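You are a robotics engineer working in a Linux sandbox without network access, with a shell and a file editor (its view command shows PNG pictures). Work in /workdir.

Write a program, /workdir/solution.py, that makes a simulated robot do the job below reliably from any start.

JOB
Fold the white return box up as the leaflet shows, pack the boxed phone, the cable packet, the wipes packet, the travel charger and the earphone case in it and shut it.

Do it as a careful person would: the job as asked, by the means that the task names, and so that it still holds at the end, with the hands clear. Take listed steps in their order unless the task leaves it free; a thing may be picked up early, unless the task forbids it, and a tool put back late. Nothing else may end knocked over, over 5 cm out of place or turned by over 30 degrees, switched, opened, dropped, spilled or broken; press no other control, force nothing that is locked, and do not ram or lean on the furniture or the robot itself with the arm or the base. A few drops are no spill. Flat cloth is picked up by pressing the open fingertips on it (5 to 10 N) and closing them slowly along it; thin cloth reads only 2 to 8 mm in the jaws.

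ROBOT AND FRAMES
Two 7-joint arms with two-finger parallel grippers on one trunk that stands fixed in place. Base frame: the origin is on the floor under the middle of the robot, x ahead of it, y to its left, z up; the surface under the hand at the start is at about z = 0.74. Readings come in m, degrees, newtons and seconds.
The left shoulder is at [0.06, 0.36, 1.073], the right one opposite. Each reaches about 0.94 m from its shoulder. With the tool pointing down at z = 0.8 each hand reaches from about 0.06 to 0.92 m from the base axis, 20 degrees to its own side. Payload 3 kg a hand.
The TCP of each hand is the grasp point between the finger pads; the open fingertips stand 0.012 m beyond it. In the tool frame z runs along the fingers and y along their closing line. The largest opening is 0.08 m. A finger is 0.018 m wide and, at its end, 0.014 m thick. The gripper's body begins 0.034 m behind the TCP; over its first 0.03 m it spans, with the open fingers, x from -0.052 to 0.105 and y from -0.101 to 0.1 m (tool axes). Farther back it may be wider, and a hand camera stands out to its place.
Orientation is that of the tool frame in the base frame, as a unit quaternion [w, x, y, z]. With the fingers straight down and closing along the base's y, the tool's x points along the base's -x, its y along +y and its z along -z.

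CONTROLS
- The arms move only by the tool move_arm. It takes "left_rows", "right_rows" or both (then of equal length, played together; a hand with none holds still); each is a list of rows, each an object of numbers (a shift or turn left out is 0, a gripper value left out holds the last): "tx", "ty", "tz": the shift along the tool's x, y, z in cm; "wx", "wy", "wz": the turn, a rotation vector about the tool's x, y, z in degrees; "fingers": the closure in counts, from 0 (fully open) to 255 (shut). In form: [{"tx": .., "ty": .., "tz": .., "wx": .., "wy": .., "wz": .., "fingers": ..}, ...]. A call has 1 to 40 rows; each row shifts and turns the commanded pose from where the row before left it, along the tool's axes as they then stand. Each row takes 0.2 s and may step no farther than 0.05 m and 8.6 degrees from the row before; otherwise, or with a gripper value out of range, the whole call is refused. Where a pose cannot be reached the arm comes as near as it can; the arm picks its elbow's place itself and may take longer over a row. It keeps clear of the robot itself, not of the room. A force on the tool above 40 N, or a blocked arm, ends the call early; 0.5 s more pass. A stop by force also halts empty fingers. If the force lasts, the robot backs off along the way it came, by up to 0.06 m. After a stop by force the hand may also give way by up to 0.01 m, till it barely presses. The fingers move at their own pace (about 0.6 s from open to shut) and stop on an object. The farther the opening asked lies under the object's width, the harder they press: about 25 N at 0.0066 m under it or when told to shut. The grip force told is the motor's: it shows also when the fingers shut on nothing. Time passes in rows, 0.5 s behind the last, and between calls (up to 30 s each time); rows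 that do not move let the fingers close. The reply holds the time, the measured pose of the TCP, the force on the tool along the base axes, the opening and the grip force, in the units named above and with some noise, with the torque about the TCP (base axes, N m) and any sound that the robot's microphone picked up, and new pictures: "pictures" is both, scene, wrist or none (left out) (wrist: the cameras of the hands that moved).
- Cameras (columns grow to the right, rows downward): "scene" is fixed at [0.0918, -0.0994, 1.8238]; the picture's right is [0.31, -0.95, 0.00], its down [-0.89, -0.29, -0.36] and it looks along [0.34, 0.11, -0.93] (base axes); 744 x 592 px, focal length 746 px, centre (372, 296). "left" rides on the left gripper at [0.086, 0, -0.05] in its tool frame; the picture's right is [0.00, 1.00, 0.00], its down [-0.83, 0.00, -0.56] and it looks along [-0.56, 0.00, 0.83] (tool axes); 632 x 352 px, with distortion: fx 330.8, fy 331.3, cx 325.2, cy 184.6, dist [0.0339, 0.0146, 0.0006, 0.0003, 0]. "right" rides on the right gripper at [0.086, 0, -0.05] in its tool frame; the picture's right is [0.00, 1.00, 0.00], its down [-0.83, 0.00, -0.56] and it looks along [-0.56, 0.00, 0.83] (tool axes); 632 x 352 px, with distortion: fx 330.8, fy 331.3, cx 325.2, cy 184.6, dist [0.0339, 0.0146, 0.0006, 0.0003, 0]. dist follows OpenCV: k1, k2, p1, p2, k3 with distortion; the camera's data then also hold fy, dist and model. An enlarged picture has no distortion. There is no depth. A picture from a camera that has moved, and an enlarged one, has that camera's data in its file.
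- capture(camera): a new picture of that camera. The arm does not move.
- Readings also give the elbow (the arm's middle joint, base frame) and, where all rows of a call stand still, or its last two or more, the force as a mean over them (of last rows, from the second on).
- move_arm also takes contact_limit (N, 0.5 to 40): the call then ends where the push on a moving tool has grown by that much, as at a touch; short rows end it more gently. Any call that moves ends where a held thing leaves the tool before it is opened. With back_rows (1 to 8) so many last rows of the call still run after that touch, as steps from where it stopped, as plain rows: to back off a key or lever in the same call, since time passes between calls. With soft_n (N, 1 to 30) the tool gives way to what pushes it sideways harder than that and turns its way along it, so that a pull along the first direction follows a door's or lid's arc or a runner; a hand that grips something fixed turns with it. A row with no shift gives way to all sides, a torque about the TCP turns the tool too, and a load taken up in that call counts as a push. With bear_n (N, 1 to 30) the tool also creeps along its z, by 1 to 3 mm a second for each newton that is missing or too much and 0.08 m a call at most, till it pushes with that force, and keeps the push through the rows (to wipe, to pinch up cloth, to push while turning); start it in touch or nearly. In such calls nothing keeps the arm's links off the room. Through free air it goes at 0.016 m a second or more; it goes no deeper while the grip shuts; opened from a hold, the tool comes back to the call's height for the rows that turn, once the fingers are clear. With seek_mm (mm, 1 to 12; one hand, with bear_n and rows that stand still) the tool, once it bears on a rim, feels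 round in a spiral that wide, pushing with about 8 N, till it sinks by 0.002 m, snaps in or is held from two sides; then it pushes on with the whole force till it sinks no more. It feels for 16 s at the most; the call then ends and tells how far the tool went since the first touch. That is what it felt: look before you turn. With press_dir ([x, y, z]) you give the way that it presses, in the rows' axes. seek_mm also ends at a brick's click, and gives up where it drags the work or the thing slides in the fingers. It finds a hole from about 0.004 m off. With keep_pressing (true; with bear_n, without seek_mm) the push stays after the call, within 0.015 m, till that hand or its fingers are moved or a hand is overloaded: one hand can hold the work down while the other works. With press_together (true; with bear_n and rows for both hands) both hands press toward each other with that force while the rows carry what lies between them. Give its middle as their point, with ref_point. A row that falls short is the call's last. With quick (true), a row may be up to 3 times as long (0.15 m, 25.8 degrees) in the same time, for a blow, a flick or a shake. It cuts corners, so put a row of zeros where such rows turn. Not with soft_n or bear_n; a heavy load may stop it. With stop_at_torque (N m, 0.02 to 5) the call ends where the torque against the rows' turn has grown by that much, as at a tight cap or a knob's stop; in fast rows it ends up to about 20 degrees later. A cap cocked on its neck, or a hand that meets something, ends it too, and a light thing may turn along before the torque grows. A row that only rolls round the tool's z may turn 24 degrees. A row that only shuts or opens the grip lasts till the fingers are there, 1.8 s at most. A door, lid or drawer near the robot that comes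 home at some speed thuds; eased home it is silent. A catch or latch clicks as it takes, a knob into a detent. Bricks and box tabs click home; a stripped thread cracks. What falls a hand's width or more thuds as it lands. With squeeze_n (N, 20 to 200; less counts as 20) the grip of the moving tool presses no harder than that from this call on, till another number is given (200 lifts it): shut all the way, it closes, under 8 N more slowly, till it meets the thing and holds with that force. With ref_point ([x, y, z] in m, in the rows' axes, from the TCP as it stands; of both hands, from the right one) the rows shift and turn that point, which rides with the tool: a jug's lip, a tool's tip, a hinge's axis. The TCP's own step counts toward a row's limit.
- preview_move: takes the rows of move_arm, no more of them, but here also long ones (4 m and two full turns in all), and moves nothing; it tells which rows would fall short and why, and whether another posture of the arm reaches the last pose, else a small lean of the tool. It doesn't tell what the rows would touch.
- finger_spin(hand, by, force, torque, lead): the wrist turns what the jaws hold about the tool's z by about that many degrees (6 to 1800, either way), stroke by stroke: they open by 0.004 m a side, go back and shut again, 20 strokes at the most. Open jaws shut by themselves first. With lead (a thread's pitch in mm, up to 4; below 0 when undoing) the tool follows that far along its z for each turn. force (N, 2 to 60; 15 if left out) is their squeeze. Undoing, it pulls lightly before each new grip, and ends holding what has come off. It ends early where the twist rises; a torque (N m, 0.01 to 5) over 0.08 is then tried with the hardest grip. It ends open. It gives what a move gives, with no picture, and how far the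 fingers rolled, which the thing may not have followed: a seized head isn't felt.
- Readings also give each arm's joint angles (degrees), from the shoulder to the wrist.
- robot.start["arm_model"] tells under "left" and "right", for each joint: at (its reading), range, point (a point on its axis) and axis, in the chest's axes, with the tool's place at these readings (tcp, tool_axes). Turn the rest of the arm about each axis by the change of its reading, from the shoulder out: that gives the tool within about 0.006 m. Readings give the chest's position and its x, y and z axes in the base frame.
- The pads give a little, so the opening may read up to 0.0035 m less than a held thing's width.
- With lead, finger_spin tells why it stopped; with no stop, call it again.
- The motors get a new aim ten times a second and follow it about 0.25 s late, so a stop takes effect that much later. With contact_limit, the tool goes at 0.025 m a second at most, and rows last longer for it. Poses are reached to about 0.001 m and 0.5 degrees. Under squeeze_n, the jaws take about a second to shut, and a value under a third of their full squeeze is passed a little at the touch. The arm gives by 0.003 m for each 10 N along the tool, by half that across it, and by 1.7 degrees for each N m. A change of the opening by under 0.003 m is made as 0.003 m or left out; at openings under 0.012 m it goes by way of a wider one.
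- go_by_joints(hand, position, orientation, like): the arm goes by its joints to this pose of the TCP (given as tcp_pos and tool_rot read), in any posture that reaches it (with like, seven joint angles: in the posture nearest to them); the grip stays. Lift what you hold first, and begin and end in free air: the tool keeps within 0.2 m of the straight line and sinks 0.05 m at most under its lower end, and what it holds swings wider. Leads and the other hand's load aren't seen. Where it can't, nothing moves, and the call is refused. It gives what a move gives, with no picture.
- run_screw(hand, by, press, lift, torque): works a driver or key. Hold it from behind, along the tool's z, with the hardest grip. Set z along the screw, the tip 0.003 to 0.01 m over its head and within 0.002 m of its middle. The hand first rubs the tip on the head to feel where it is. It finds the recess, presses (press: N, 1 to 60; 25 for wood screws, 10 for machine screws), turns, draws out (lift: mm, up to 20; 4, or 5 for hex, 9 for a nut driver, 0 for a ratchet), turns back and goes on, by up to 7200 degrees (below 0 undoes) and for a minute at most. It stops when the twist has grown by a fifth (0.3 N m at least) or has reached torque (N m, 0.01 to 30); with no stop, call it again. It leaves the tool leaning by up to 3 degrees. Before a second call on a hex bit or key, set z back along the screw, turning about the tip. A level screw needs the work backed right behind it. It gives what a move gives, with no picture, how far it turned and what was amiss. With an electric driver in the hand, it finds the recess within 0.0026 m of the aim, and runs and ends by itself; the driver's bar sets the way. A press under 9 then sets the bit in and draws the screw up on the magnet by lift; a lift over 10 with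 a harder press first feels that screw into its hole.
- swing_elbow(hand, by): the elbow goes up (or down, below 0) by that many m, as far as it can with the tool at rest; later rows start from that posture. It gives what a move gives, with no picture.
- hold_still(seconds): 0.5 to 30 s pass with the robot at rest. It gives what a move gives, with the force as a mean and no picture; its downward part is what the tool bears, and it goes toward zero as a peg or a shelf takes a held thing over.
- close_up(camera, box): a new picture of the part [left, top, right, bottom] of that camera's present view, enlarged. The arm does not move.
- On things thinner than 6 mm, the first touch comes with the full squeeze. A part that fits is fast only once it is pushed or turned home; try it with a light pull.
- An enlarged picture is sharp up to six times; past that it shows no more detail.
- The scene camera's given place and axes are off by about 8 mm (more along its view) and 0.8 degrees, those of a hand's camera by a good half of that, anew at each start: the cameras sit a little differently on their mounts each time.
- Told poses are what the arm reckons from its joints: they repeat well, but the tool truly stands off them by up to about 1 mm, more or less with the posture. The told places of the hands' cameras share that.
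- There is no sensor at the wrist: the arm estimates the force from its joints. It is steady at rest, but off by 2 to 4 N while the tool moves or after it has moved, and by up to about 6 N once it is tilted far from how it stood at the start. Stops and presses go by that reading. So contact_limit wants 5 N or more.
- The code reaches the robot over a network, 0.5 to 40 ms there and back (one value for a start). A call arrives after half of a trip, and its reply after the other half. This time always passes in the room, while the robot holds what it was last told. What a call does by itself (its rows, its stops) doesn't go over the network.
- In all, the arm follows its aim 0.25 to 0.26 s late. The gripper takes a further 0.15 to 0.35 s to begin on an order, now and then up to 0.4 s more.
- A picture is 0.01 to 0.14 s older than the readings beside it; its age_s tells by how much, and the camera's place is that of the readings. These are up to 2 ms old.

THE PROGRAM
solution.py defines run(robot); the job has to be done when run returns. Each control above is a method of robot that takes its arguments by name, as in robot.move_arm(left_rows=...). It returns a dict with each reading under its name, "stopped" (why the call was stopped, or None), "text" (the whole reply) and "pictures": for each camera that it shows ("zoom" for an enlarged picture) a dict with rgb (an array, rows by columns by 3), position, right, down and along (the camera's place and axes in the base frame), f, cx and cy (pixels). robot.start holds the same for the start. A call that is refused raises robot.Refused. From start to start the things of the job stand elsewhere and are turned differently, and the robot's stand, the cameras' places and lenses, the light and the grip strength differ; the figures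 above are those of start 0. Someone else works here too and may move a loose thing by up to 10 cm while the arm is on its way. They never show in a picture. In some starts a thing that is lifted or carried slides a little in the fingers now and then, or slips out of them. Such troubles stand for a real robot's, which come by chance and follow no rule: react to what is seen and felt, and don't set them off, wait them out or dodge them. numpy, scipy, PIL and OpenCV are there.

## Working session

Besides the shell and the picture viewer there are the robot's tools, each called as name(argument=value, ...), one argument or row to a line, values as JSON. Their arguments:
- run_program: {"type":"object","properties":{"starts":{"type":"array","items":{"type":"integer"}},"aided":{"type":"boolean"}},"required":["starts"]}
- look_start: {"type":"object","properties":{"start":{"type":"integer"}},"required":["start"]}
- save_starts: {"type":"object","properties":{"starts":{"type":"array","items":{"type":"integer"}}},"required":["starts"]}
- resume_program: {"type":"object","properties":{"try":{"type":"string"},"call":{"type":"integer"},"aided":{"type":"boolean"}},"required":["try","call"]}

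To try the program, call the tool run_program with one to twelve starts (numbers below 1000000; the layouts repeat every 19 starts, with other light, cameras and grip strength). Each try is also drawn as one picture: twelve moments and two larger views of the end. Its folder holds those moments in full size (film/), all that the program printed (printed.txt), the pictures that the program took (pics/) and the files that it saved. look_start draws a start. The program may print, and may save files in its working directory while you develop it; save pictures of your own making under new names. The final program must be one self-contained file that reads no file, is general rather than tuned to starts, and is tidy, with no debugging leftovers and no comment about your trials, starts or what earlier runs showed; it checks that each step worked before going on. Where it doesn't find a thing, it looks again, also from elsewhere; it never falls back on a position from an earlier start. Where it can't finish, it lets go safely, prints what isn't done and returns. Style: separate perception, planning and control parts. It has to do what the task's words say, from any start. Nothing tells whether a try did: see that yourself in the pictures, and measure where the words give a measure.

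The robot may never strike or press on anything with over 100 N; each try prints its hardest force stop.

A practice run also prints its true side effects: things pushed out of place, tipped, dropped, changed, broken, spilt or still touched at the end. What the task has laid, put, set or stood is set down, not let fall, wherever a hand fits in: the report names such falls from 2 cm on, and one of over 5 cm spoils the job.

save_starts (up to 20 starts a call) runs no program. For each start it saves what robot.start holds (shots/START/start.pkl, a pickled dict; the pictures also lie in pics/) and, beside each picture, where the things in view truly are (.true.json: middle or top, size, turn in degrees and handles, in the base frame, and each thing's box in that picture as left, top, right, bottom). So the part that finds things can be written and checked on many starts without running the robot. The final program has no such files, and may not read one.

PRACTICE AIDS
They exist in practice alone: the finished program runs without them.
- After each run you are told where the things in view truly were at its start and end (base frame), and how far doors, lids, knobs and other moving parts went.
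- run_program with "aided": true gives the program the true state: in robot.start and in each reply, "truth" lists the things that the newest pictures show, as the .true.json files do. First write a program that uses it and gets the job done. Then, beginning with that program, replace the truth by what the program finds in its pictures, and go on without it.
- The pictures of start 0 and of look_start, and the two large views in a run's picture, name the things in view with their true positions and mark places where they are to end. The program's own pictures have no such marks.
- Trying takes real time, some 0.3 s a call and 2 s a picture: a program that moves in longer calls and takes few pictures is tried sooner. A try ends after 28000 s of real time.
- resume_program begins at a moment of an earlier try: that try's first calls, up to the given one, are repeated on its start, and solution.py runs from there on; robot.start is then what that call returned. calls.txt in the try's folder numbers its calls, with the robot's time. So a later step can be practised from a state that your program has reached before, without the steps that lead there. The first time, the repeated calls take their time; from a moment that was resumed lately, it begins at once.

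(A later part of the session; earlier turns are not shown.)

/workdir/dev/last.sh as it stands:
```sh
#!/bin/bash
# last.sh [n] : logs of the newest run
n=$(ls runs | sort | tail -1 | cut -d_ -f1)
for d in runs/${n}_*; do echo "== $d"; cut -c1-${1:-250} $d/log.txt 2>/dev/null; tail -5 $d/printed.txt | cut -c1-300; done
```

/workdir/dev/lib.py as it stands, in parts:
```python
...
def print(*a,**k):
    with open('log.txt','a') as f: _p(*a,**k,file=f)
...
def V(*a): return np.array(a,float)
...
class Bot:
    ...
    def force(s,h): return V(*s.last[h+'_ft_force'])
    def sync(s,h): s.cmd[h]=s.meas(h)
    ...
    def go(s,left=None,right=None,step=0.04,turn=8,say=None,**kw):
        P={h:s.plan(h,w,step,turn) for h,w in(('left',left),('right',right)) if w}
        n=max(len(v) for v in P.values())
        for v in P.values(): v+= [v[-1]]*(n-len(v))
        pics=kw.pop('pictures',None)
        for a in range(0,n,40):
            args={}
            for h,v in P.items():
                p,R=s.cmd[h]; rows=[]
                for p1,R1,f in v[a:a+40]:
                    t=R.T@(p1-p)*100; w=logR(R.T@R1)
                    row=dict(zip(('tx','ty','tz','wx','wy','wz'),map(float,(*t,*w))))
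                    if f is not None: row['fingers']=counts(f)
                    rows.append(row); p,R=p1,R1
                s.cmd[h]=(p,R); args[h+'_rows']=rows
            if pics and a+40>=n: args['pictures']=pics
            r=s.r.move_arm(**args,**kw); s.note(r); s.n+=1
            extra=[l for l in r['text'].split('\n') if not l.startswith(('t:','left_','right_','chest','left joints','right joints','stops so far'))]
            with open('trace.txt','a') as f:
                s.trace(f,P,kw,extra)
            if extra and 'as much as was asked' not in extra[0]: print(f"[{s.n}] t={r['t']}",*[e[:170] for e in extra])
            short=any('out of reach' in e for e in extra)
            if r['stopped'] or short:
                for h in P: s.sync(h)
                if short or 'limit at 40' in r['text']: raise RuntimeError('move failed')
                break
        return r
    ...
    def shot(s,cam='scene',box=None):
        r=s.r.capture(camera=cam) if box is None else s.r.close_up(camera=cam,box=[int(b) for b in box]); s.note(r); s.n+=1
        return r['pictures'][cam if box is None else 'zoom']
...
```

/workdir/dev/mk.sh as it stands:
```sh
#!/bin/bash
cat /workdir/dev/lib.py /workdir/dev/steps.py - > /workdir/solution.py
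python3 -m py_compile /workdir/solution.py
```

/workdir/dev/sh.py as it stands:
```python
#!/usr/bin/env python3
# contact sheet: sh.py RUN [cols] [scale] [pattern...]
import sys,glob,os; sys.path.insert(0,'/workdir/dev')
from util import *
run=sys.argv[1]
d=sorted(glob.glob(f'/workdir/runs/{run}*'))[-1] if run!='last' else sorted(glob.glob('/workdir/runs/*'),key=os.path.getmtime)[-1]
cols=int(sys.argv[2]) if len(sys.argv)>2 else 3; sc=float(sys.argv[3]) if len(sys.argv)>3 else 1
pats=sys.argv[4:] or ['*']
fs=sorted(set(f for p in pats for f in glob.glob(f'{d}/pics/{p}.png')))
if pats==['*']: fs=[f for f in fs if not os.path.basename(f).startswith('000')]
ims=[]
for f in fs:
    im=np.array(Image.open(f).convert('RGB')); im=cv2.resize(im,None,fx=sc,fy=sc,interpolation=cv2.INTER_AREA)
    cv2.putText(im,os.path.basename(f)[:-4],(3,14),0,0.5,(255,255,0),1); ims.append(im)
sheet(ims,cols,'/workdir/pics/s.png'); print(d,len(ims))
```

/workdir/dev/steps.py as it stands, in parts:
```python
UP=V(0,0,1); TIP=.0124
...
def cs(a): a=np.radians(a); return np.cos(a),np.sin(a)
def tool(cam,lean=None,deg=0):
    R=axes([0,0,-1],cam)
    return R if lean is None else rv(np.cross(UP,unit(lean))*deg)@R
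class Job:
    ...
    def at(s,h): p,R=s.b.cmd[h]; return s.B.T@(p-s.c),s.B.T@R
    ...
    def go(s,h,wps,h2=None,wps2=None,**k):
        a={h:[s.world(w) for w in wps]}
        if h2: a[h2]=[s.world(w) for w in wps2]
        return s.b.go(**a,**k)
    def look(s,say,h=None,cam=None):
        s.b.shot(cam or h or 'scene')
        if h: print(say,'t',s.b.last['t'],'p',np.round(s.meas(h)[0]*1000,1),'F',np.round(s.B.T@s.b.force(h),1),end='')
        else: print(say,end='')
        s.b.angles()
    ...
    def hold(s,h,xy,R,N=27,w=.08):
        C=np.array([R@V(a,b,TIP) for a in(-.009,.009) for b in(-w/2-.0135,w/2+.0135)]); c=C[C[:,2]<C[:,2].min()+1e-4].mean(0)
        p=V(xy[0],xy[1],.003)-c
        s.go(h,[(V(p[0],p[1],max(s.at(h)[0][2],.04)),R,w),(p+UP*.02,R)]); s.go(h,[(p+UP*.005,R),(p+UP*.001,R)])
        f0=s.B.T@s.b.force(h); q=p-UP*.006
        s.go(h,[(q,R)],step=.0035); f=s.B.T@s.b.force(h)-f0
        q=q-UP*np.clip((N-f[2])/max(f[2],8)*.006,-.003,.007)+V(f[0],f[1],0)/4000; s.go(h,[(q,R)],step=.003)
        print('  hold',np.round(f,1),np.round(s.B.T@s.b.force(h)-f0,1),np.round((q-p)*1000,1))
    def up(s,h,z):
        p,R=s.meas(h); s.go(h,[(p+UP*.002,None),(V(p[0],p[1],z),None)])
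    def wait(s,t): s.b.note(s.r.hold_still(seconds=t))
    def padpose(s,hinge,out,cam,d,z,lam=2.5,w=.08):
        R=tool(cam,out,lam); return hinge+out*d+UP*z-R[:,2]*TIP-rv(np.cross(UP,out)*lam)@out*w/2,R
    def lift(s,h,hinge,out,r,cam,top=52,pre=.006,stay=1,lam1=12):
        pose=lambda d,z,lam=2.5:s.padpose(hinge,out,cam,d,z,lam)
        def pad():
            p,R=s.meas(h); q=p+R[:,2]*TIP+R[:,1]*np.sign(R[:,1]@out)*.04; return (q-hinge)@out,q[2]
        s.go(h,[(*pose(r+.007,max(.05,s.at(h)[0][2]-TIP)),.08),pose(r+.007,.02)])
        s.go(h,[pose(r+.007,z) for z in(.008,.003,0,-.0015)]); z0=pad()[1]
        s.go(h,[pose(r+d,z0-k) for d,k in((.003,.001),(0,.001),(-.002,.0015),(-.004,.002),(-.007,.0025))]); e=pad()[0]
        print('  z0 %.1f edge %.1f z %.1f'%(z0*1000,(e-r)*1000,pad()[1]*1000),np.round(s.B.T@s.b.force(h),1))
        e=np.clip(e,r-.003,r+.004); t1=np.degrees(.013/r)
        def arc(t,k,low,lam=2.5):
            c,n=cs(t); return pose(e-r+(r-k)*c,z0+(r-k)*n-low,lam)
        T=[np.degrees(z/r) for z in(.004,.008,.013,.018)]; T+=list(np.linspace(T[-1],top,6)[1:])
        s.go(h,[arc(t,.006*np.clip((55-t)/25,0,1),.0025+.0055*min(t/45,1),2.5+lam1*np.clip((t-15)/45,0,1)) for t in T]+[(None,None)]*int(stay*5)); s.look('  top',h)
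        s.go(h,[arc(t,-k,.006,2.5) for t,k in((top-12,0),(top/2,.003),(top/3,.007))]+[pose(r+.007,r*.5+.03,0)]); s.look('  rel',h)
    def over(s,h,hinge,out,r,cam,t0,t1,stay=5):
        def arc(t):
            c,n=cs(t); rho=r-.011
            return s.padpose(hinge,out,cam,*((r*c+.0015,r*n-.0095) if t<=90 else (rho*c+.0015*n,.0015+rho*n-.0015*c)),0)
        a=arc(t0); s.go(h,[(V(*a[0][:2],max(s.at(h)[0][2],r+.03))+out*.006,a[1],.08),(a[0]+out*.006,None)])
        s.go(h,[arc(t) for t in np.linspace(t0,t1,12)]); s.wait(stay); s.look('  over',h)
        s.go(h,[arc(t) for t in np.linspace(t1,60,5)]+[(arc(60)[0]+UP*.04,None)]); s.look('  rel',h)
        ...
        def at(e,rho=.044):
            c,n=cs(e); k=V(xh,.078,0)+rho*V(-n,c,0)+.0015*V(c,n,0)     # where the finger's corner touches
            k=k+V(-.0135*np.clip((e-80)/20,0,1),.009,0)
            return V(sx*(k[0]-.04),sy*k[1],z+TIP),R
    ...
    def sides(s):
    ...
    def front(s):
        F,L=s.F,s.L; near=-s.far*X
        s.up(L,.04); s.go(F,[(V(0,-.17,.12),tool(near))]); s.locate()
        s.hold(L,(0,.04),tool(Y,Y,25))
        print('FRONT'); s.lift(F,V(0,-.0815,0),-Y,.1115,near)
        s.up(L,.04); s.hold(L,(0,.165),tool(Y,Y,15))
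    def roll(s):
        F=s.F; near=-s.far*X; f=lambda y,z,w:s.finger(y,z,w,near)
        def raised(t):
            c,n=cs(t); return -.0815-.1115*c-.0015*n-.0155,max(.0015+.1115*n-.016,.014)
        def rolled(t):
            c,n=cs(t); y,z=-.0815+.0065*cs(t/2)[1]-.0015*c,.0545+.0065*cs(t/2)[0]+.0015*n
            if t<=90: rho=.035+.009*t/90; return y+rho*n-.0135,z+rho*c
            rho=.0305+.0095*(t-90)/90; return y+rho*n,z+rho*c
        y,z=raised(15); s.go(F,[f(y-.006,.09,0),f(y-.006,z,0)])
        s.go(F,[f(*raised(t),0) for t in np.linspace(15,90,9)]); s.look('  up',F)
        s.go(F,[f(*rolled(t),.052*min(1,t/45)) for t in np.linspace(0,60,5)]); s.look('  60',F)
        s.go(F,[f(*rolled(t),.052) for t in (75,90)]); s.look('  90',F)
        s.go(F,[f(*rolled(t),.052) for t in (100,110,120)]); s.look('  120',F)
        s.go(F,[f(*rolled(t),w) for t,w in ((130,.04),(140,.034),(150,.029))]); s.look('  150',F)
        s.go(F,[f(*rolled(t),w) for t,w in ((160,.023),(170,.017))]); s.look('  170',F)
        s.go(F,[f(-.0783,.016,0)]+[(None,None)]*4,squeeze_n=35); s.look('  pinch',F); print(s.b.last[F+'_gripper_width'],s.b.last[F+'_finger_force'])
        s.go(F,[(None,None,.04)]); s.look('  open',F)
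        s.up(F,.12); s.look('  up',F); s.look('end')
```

```bash
cd /workdir
python3 - <<'E'
s=open('dev/steps.py').read()
a=s.index("        s.go(h,[pose(r+.007,z) for z in(.008"); b=s.index("    def over(")
s=s[:a]+'''        s.go(h,[pose(r+.007,z) for z in(.008,.003,0,-.0015)]); z0=pad()[1]; f0=s.B.T@s.b.force(h)@out
        s.go(h,[pose(r+d,z0-k) for d,k in((.003,.001),(0,.001),(-.002,.0015),(-.004,.002),(-.007,.0025))]); e=pad()[0]; f=s.B.T@s.b.force(h)@out
        print('  z0 %.1f edge %.1f z %.1f f0 %.1f f %.1f'%(z0*1000,(e-r)*1000,pad()[1]*1000,f0,f))
        pre=np.clip((e-r+.007)*18/max(f,5),.006,.0095); e=np.clip(e,r-.005,r+.004)
        def arc(t,k,low,lam=2.5):
            c,n=cs(t); return pose(e-r+(r-k)*c,z0+(r-k)*n-low,lam)
        T=[np.degrees(z/r) for z in(0,.004,.008,.013,.018)]; T+=list(np.linspace(T[-1],top,6)[1:])
        s.go(h,[arc(t,pre*np.clip((55-t)/35,0,1),.0025+.004*min(t/45,1),2.5+lam1*np.clip((t-15)/45,0,1)) for t in T]+[(None,None)]*int(stay*5)); s.look('  top',h)
        s.go(h,[arc(t,-k,.006,2.5) for t,k in((top-12,0),(top/2,.003),(top/3,.007))]+([pose(r+.007,r*.5+.03,0)] if leave else [])); s.look('  rel',h)
'''+s[b:]
s=s.replace("pre=.006,stay=1,","leave=True,stay=1,")
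a=s.index("        print('FRONT')"); b=s.index("    def roll(")
s=s[:a]+'''        H=V(0,-.138,0); r=.055
        print('FRONT'); s.lift(F,H,-Y,r,near,leave=False)
        def arc(t,w=.08):
            c,n=cs(t); return (*s.padpose(H,-Y,near,r*c+.0015,max(r*n-.017,.002),2.5,w),w)
        s.go(F,[s.padpose(H,-Y,near,r+.006,.002)]+[arc(t) for t in np.linspace(10,85,8)]); s.look('  stand',F)
        s.go(F,[arc(85,w) for w in (.07,.06,.05,.04,.03,.02)]+[(V(0,-.139,.036+TIP),tool(near),.012)])
        s.go(F,[(None,None,0)],squeeze_n=30); s.look('  pinch',F); print(s.b.last[F+'_gripper_width'],s.b.last[F+'_finger_force'])
        def carry(t):
            c,n=cs(t); return V(0,-.0815-.053*c-.0045*cs(t)[0],.053*n+.036+.002*n+TIP),tool(near)
        s.go(F,[carry(t) for t in np.linspace(0,45,6)]); s.look('  45',F)
        s.go(F,[carry(t) for t in np.linspace(45,88,6)]); s.look('  88',F)
        s.wait(3); s.go(F,[carry(75),carry(60),(None,None,.05)]); s.up(F,.15); s.look('  free',F)
        s.up(L,.04); s.hold(L,(0,.165),tool(Y,Y,15))
'''+s[b:]
s=s.replace("y,z=raised(15); s.go(F,[f(y-.006,.09,0),f(y-.006,z,0)])","y,z=raised(35); s.go(F,[f(y-.006,.13,0),f(y-.006,z,0)])").replace("np.linspace(15,90,9)","np.linspace(35,90,7)")
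open('dev/steps.py','w').write(s)
E
dev/mk.sh <<'E'
def run(robot):
    j=Job(robot); j.sides(); j.front(); j.roll()
E
python3 dev/dry.py 8 | grep -v "{'wall': np.float64(-0.[0-9]*)}"
dev/mk.sh <<'E'
def run(robot):
    j=Job(robot); j.go(j.L,[(j.at(j.L)[0]+UP*.03,None)]); j.b.sync(j.L); j.front(); j.roll()
E
```

```text
dry end t=133 calls=108
```

resume_program(
  try="024_start8",
  call=64,
  aided=true,
)

```text
start 8: the program ran to its end; ended at 150 s after 54 calls; force stops 4, the hardest at 50 N; side effects: rb box inner is still touched; rb box lid is still touched; picture: runs/028_start8/film.png
truly, at the start (base frame, m): white return box middle [0.502, -0.014, 0.741], turned 177.0 degrees; boxed phone middle [0.452, 0.429, 0.748], turned -30.0 degrees; white return box inside top [0.502, -0.015, 0.743], turned 177.0 degrees; cable packet middle [0.37, 0.25, 0.75], turned -161.0 degrees; wipes packet middle [0.507, -0.411, 0.749], turned -101.0 degrees; travel charger middle [0.595, -0.471, 0.751], turned -32.0 degrees; earphone case middle [0.358, -0.402, 0.751], turned -89.0 degrees; white return box lid flap middle [0.484, -0.323, 0.741], turned to 0.0 degrees (shut 90.0, open 0.0); white return box lid middle [0.49, -0.225, 0.741], turned to 0.0 degrees (shut 90.0, open 0.0); white return box left lid wing middle [0.607, -0.235, 0.741], turned to 0.0 degrees (shut 90.0, open 0.0); white return box right front ear middle [0.381, 0.101, 0.741], turned to -0.0 degrees (shut 90.0, open 0.0); white return box right side middle [0.374, -0.006, 0.741], turned to 0.0 degrees (shut 90.0, open 0.0); white return box front wall middle [0.509, 0.094, 0.741], turned to -0.0 degrees (shut 90.0, open 0.0); white return box wall top middle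 [0.51, 0.124, 0.741], turned to -0.0 degrees (shut 90.0, open 0.0); white return box inner wall middle [0.512, 0.153, 0.741], turned to -0.0 degrees (shut 90.0, open 0.0); white return box right lid wing middle [0.372, -0.221, 0.741], turned to 0.0 degrees (shut 90.0, open 0.0)
truly, at the end (base frame, m): white return box middle [0.503, -0.014, 0.742], turned 177.0 degrees; boxed phone middle [0.452, 0.429, 0.748], turned -30.0 degrees; white return box inside top [0.503, -0.016, 0.744], turned 177.0 degrees; cable packet middle [0.37, 0.25, 0.75], turned -161.0 degrees; earphone case middle [0.358, -0.402, 0.751], turned -89.0 degrees; white return box inner wall middle [0.508, 0.076, 0.823], turned to 40.5 degrees (shut 90.0, open 0.0); white return box back wall middle [0.498, -0.122, 0.741], turned to 0.6 degrees (shut 90.0, open 0.0); white return box lid middle [0.492, -0.225, 0.741], turned to 0.0 degrees (shut 90.0, open 0.0); white return box front wall middle [0.508, 0.076, 0.768], turned to 69.5 degrees (shut 90.0, open 0.0); white return box left front ear middle [0.587, 0.062, 0.776], turned to 85.1 degrees (shut 90.0, open 0.0); white return box right front ear middle [0.428, 0.07, 0.776], turned to 85.3 degrees (shut 90.0, open 0.0); white return box left back ear middle [0.606, -0.127, 0.767], turned to 0.0 degrees (shut 90.0, open 0.0); white return box right back ear middle [0.39, -0.117, 0.767], turned to 0.1 degrees (shut 90.0, open 0.0); white return box left lid wing middle [0.609, -0.235, 0.742], turned to 0.3 degrees (shut 90.0, open 0.0); white return box right lid wing middle [0.375, -0.223, 0.742], turned to 0.3 degrees (shut 90.0, open 0.0); white return box left side middle [0.611, -0.02, 0.768], turned to 75.3 degrees (shut 90.0, open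 0.0)
truly, parts that move: white return box lid flap turns from 90 (shut) to 0 (open) degrees: 0 at the start, 0 to 0 on the way, 0 at the end; white return box lid turns from 90 (shut) to 0 (open) degrees: 0 at the start, -0.2 to 0.1 on the way, 0 at the end; white return box left lid wing turns from 90 (shut) to 0 (open) degrees: 0 at the start, 0 to 0.3 on the way, 0.3 at the end; white return box right front ear turns from 90 (shut) to 0 (open) degrees: -0 at the start, -0 to 111.7 on the way, 85.3 at the end; white return box right side turns from 90 (shut) to 0 (open) degrees: 0 at the start, 0 to 68.8 on the way, 68.8 at the end; white return box front wall turns from 90 (shut) to 0 (open) degrees: -0 at the start, -0.1 to 96.5 on the way, 69.5 at the end; white return box wall top turns from 90 (shut) to 0 (open) degrees: -0 at the start, -0.5 to 15.7 on the way, 4 at the end; white return box inner wall turns from 90 (shut) to 0 (open) degrees: -0 at the start, -0 to 77.3 on the way, 40.5 at the end
```

```bash
cd /workdir; sed -i "s/cut -c1-\${1:-250} \$d\/log.txt 2>\/dev\/null/sed \"s\/'\/\/g\" \$d\/log.txt 2>\/dev\/null | cut -c1-\${1:-250}/" dev/last.sh; dev/last.sh 330
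```

```text
== runs/028_start8
  hold [ 1.4  2.2 12.7] [ 4.7  4.5 31.1] [  0.3   0.5 -12.8]
FRONT
  z0 0.5 edge -1.1 z 0.3 f0 -0.9 f 11.8
  top t 116.5 p [  -0.3 -138.6   59.7] F [  3.2 -10.6   5.6]   {inner: 31.1, wall top: 15.7, r fe: 81.8, r side: 68.8, l side: 68.4, l fe: 85.0} [[0.502, -0.013, 0.741], 177.0, 0]
  rel t 117.9 p [   0.4 -156.5   27.4] F [-0.3  3.1  0.1]   {inner: 12.6, wall top: 3.2, r fe: 81.8, r side: 68.8, l side: 68.4, l fe: 85.0} [[0.502, -0.013, 0.741], 177.0, 0]
  stand t 120.2 p [  -0.5 -106.2   54.9] F [-0.5 -1.6  5.8]   {inner: 71.7, wall top: 13.3, r fe: 81.8, r side: 68.8, l side: 68.4, l fe: 85.0} [[0.502, -0.013, 0.741], 177.0, 0]
  pinch t 123.3 p [  -0.4 -140.2   49.7] F [ 0.9 -2.4  0. ]   {inner: 77.3, wall top: 12.5, r fe: 81.8, r side: 68.8, l side: 68.4, l fe: 85.0} [[0.502, -0.013, 0.741], 177.0, 0]
0.0025 26.4
  45 t 125.0 p [  -0.2 -124.    87.4] F [-3.2 -3.5 -2.6]   {inner: 43.6, wall top: 6.7, front: 41.5, r fe: 81.8, r side: 68.8, l side: 68.4, l fe: 85.0} [[0.502, -0.013, 0.741], 177.0, 0]
  88 t 126.8 p [ -0.5 -84.8 106.9] F [ 2.7 -4.4  9.2]   {inner: 8.9, front: 84.4, r fe: 87.3, r side: 68.8, l side: 68.4, l fe: 87.3} [[0.502, -0.013, 0.741], 177.0, 0]
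  free t 133.1 p [   0.5 -110.3  150.1] F [ 0.8  2.9 -1.6]   {inner: 29.3, wall top: 3.1, front: 45.3, r fe: 85.2, r side: 68.8, l side: 68.4, l fe: 85.0} [[0.502, -0.013, 0.741], 177.0, 0]
  hold [ 1.9  3.7 16.5] [ 1.1  1.1 24.5] [ 0.5  0.9 -9.8]
  up t 141.9 p [  0.3 -98.6 109.9] F [ 0.1  0.2 -0.8]   {inner: 40.0, wall top: 5.5, front: 68.8, r fe: 85.2, r side: 68.8, l side: 68.4, l fe: 85.0} [[0.502, -0.013, 0.742], 177.0, 0]
  60 t 143.5 p [ -0.6 -82.6  95.6] F [1.  0.3 1.5]   {inner: 52.9, wall top: 8.5, front: 89.9, r fe: 98.0, r side: 68.8, l side: 68.4, l fe: 98.3} [[0.502, -0.013, 0.741], 177.0, 0]
  90 t 144.4 p [ -0.4 -70.8  81.1] F [ 0.8 -2.1 17. ]   {inner: 61.0, wall top: 10.1, front: 96.5, r fe: 111.7, r side: 68.8, l side: 68.4, l fe: 112.1} [[0.502, -0.013, 0.741], 177.0, 0]
[41] t=145.6 stopped in row 3 (left hand): the force on the tool passed its limit at 50 N (the readings are from after the stop); the commanded pose is now the measured one
  120 t 145.6 p [ -2.  -69.6  80.8] F [ 0.8 -0.1  7.3]   {inner: 60.6, wall top: 11.6, front: 95.9, r fe: 110.8, r side: 68.8, l side: 68.4, l fe: 110.7} [[0.503, -0.014, 0.741], 177.0, 0]
[43] t=146.4 stopped in row 2 (left hand): the force on the tool passed its limit at 46 N (the readings are from after the stop); the commanded pose is now the measured one
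  150 t 146.4 p [ -1.9 -65.6  80.7] F [-0.6  2.8  2.8]   {inner: 66.7, wall top: 10.5, front: 91.7, r fe: 104.8, r side: 68.8, l side: 68.4, l fe: 104.9} [[0.503, -0.014, 0.741], 177.0, 0]
[45] t=147.4 stopped in row 2 (left hand): the force on the tool passed its limit at 44 N (the readings are from after the stop); the commanded pose is now the measured one
  170 t 147.4 p [ -2.1 -65.1  80.6] F [-1.9  1.   0.9]   {inner: 69.8, wall top: 11.1, front: 89.5, r fe: 102.2, r side: 68.8, l side: 68.4, l fe: 102.3} [[0.503, -0.014, 0.741], 177.0, 0]
[47] t=148.3 stopped in row 2 (left hand): the force on the tool passed its limit at 41 N (the readings are from after the stop); the commanded pose is now the measured one
  pinch t 148.3 p [ -2.4 -60.5  79.1] F [1.6 0.8 1.6]   {inner: 73.4, wall top: 10.4, front: 88.9, r fe: 100.8, r side: 68.8, l side: 68.4, l fe: 101.0} [[0.503, -0.014, 0.741], 177.0, 0]
0.0167 1.7
  open t 149.1 p [ -2.7 -61.7  77.4] F [2.3 2.4 1.6]   {inner: 68.4, wall top: 11.3, front: 94.1, r fe: 106.9, r side: 68.8, l side: 68.4, l fe: 107.1} [[0.503, -0.014, 0.741], 177.0, 0]
  up t 150.2 p [ -2.3 -62.1 117.3] F [-0.2  1.3 -2.1]   {inner: 40.5, wall top: 4.0, front: 69.6, r fe: 85.4, r side: 68.8, l side: 68.4, l fe: 85.1} [[0.503, -0.014, 0.742], 177.0, 1]
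end   {inner: 40.5, wall top: 4.0, front: 69.5, r fe: 85.3, r side: 68.8, l side: 75.3, l fe: 85.1} [[0.503, -0.014, 0.742], 177.0, 1]
```

```bash
cd /workdir
grep -n "" runs/028*/calls.txt | sed -n '92,99p'; python3 - <<'E'
s=open('dev/steps.py').read()
a=s.index("        def rolled(t):"); b=s.index("        s.go(F,[f(-.0783")
s=s[:a]+'''        def rolled(t,phi,h2=10):
            c,n=cs(t); y=-.0815-.053*cs(phi)[0]-.0065*cs(phi+h2)[0]-.0015*c; z=.0015+.053*cs(phi)[1]+.0065*cs(phi+h2)[1]+.0015*n
            if t<=90: rho=.036+.007*t/90; return y+rho*n-.0135,z+rho*c
            rho=.0295+.0115*min((t-90)/50,1); return y+rho*n,z+rho*c
        def look(say):
            s.b.T={}; s.b.shot('scene'); s.look(say,F)
        y,z=raised(35); s.go(F,[f(y-.006,.13,0),f(y-.006,z,0)])
        s.go(F,[f(*raised(t),0) for t in np.linspace(35,75,5)])
        s.go(F,[f(*rolled(t,phi),w) for t,phi,w in((15,68,.02),(30,72,.044),(45,74,.044),(60,75,.044))]); look('  60')
        s.go(F,[f(*rolled(t,76),.044) for t in (70,80,90)]); look('  90')
        s.go(F,[f(*rolled(t,76),.044) for t in (100,110,120)]); look('  120')
        s.go(F,[f(*rolled(t,phi,h),w) for t,phi,h,w in ((130,79,15,.034),(140,83,25,.03))]); look('  140')
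        s.go(F,[f(*rolled(t,phi,h),w) for t,phi,h,w in ((150,86,35,.026),(165,89,50,.018))]); look('  165')
'''+s[b:]
open('dev/steps.py','w').write(s)
s=open('dev/lib.py').read()
s=s.replace("'limit at 40' in r['text']","'passed its limit' in r['text']")
open('dev/lib.py','w').write(s)
E
dev/mk.sh <<'E'
def run(robot):
    j=Job(robot)
    try: j.roll()
    except RuntimeError: j.look('failed')
E
cut -c1-100 runs/028*/trace.txt | sed -n '20,26p'
```

```text
92:92 133.1 s move_arm
93:93 133.1 s capture
94:94 134.1 s move_arm
95:95 135.6 s move_arm
96:96 136.5 s move_arm
97:97 137.4 s move_arm
98:98 138.3 s move_arm
99:99 140.0 s move_arm
29 134.1 l  p 507 97 890 e 0.2 -0.5 -0.4 F -0 -3 0 w50 sw40 m44 | r* p 500 -50 780 e -0.2 -0.6 0.1 F
30 135.6 l  p 507 97 890 e 0.2 -0.3 0.5 F 0 -1 -1 w50 sw40 m44 | r* p 494 -172 778 e 0.3 0.3 0.8 F 1
31 136.5 l  p 507 98 890 e 0.1 -0.1 0.5 F -0 -1 -2 w50 sw40 m44 | r* p 494 -172 759 e 0.4 -0.4 0.3 F
32 137.4 l  p 507 97 891 e 0.1 -0.3 0.8 F -0 -1 -2 w50 sw40 m44 | r* p 494 -172 757 e 0.7 -0.4 5.6 F
33 138.3 l  p 507 98 891 e 0.0 -0.2 0.8 F -0 -1 -2 w50 sw40 m44 | r* p 494 -172 757 e 1.2 0.5 9.3 F 
34 140.0 l* p 511 182 802 e -0.2 -0.3 0.5 F 2 0 -2 w0 sw40 m40 | r  p 494 -172 757 e 1.2 0.5 9.3 F -
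35 141.9 l* p 506 86 850 e -0.3 0.1 0.5 F -0 -0 -1 w0 sw41 m46 | r  p 494 -172 757 e 1.2 0.5 9.3 F -
```

resume_program(
  try="028_start8",
  call=98,
  aided=true,
)

```text
start 8: the program ran to its end; ended at 145 s after 11 calls; force stops 1, the hardest at 47 N; side effects: rb box inner is still touched; rb box lid is still touched; picture: runs/029_start8/film.png
truly, at the start (base frame, m): white return box middle [0.502, -0.014, 0.741], turned 177.0 degrees; boxed phone middle [0.452, 0.429, 0.748], turned -30.0 degrees; white return box inside top [0.502, -0.015, 0.743], turned 177.0 degrees; cable packet middle [0.37, 0.25, 0.75], turned -161.0 degrees; wipes packet middle [0.507, -0.411, 0.749], turned -101.0 degrees; travel charger middle [0.595, -0.471, 0.751], turned -32.0 degrees; earphone case middle [0.358, -0.402, 0.751], turned -89.0 degrees; white return box lid flap middle [0.484, -0.323, 0.741], turned to 0.0 degrees (shut 90.0, open 0.0); white return box lid middle [0.49, -0.225, 0.741], turned to 0.0 degrees (shut 90.0, open 0.0); white return box left lid wing middle [0.607, -0.235, 0.741], turned to 0.0 degrees (shut 90.0, open 0.0); white return box right front ear middle [0.381, 0.101, 0.741], turned to -0.0 degrees (shut 90.0, open 0.0); white return box right side middle [0.374, -0.006, 0.741], turned to 0.0 degrees (shut 90.0, open 0.0); white return box front wall middle [0.509, 0.094, 0.741], turned to -0.0 degrees (shut 90.0, open 0.0); white return box wall top middle [0.51, 0.124, 0.741], turned to -0.0 degrees (shut 90.0, open 0.0); white return box inner wall middle [0.512, 0.153, 0.741], turned to -0.0 degrees (shut 90.0, open 0.0); white return box right lid wing middle [0.372, -0.221, 0.741], turned to 0.0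 degrees (shut 90.0, open 0.0)
truly, at the end (base frame, m): white return box middle [0.503, -0.014, 0.741], turned 177.0 degrees; boxed phone middle [0.452, 0.429, 0.748], turned -30.0 degrees; white return box inside top [0.502, -0.015, 0.743], turned 177.0 degrees; cable packet middle [0.37, 0.25, 0.75], turned -161.0 degrees; earphone case middle [0.358, -0.402, 0.751], turned -89.0 degrees; white return box wall top middle [0.506, 0.064, 0.798], turned to 10.4 degrees (shut 90.0, open 0.0); white return box inner wall middle [0.505, 0.037, 0.806], turned to 64.2 degrees (shut 90.0, open 0.0); white return box back wall middle [0.497, -0.122, 0.741], turned to -0.0 degrees (shut 90.0, open 0.0); white return box lid middle [0.492, -0.225, 0.741], turned to 0.0 degrees (shut 90.0, open 0.0); white return box right front ear middle [0.423, 0.059, 0.775], turned to 108.6 degrees (shut 90.0, open 0.0); white return box left back ear middle [0.607, -0.127, 0.767], turned to 0.0 degrees (shut 90.0, open 0.0); white return box right back ear middle [0.388, -0.116, 0.767], turned to 0.1 degrees (shut 90.0, open 0.0); white return box left lid wing middle [0.609, -0.234, 0.742], turned to 0.2 degrees (shut 90.0, open 0.0); white return box right lid wing middle [0.375, -0.222, 0.742], turned to 0.3 degrees (shut 90.0, open 0.0); white return box left side middle [0.612, -0.019, 0.767], turned to 72.5 degrees (shut 90.0, open 0.0); white return box right side middle [0.393, -0.008, 0.767], turned to 72.8 degrees (shut 90.0, open 0.0)
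truly, parts that move: white return box lid flap turns from 90 (shut) to 0 (open) degrees: 0 at the start, 0 to 0 on the way, 0 at the end; white return box lid turns from 90 (shut) to 0 (open) degrees: 0 at the start, -0.2 to 0.1 on the way, 0 at the end; white return box left lid wing turns from 90 (shut) to 0 (open) degrees: 0 at the start, 0 to 0.2 on the way, 0.2 at the end; white return box right front ear turns from 90 (shut) to 0 (open) degrees: -0 at the start, -0 to 108.8 on the way, 108.6 at the end; white return box right side turns from 90 (shut) to 0 (open) degrees: 0 at the start, 0 to 72.8 on the way, 72.8 at the end; white return box front wall turns from 90 (shut) to 0 (open) degrees: -0 at the start, -0.1 to 93.8 on the way, 93.8 at the end; white return box wall top turns from 90 (shut) to 0 (open) degrees: -0 at the start, -0.5 to 15.7 on the way, 10.4 at the end; white return box inner wall turns from 90 (shut) to 0 (open) degrees: -0 at the start, -0 to 77.3 on the way, 64.2 at the end
```

```bash
cd /workdir; dev/last.sh 330; python3 dev/sh.py last 3 0.8 '*left'
```

```text
== runs/029_start8
  60 t 142.9 p [ -0.3 -97.   93.5] F [-1.7  0.9  0.9]   {inner: 63.4, wall top: 11.0, front: 75.3, l fe: 85.0, r fe: 85.2, l side: 68.4} [[0.502, -0.013, 0.741], 177.0, 0]
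  90 t 144.1 p [ -0.5 -81.7  83.1] F [ 0.8  7.4 22.8]   {wall top: 10.4, inner: 66.8, front: 86.7, r fe: 101.0, l side: 69.2} [[0.502, -0.013, 0.741], 177.0, 0]
[10] t=145.3 stopped in row 3 (left hand): the force on the tool passed its limit at 47 N (the readings are from after the stop); the commanded pose is now the measured one
failed   {wall top: 10.4, inner: 64.1, front: 93.8, r fe: 108.7, l side: 72.5, r side: 72.8} [[0.503, -0.014, 0.741], 177.0, 0]
/workdir/runs/029_start8 2
```

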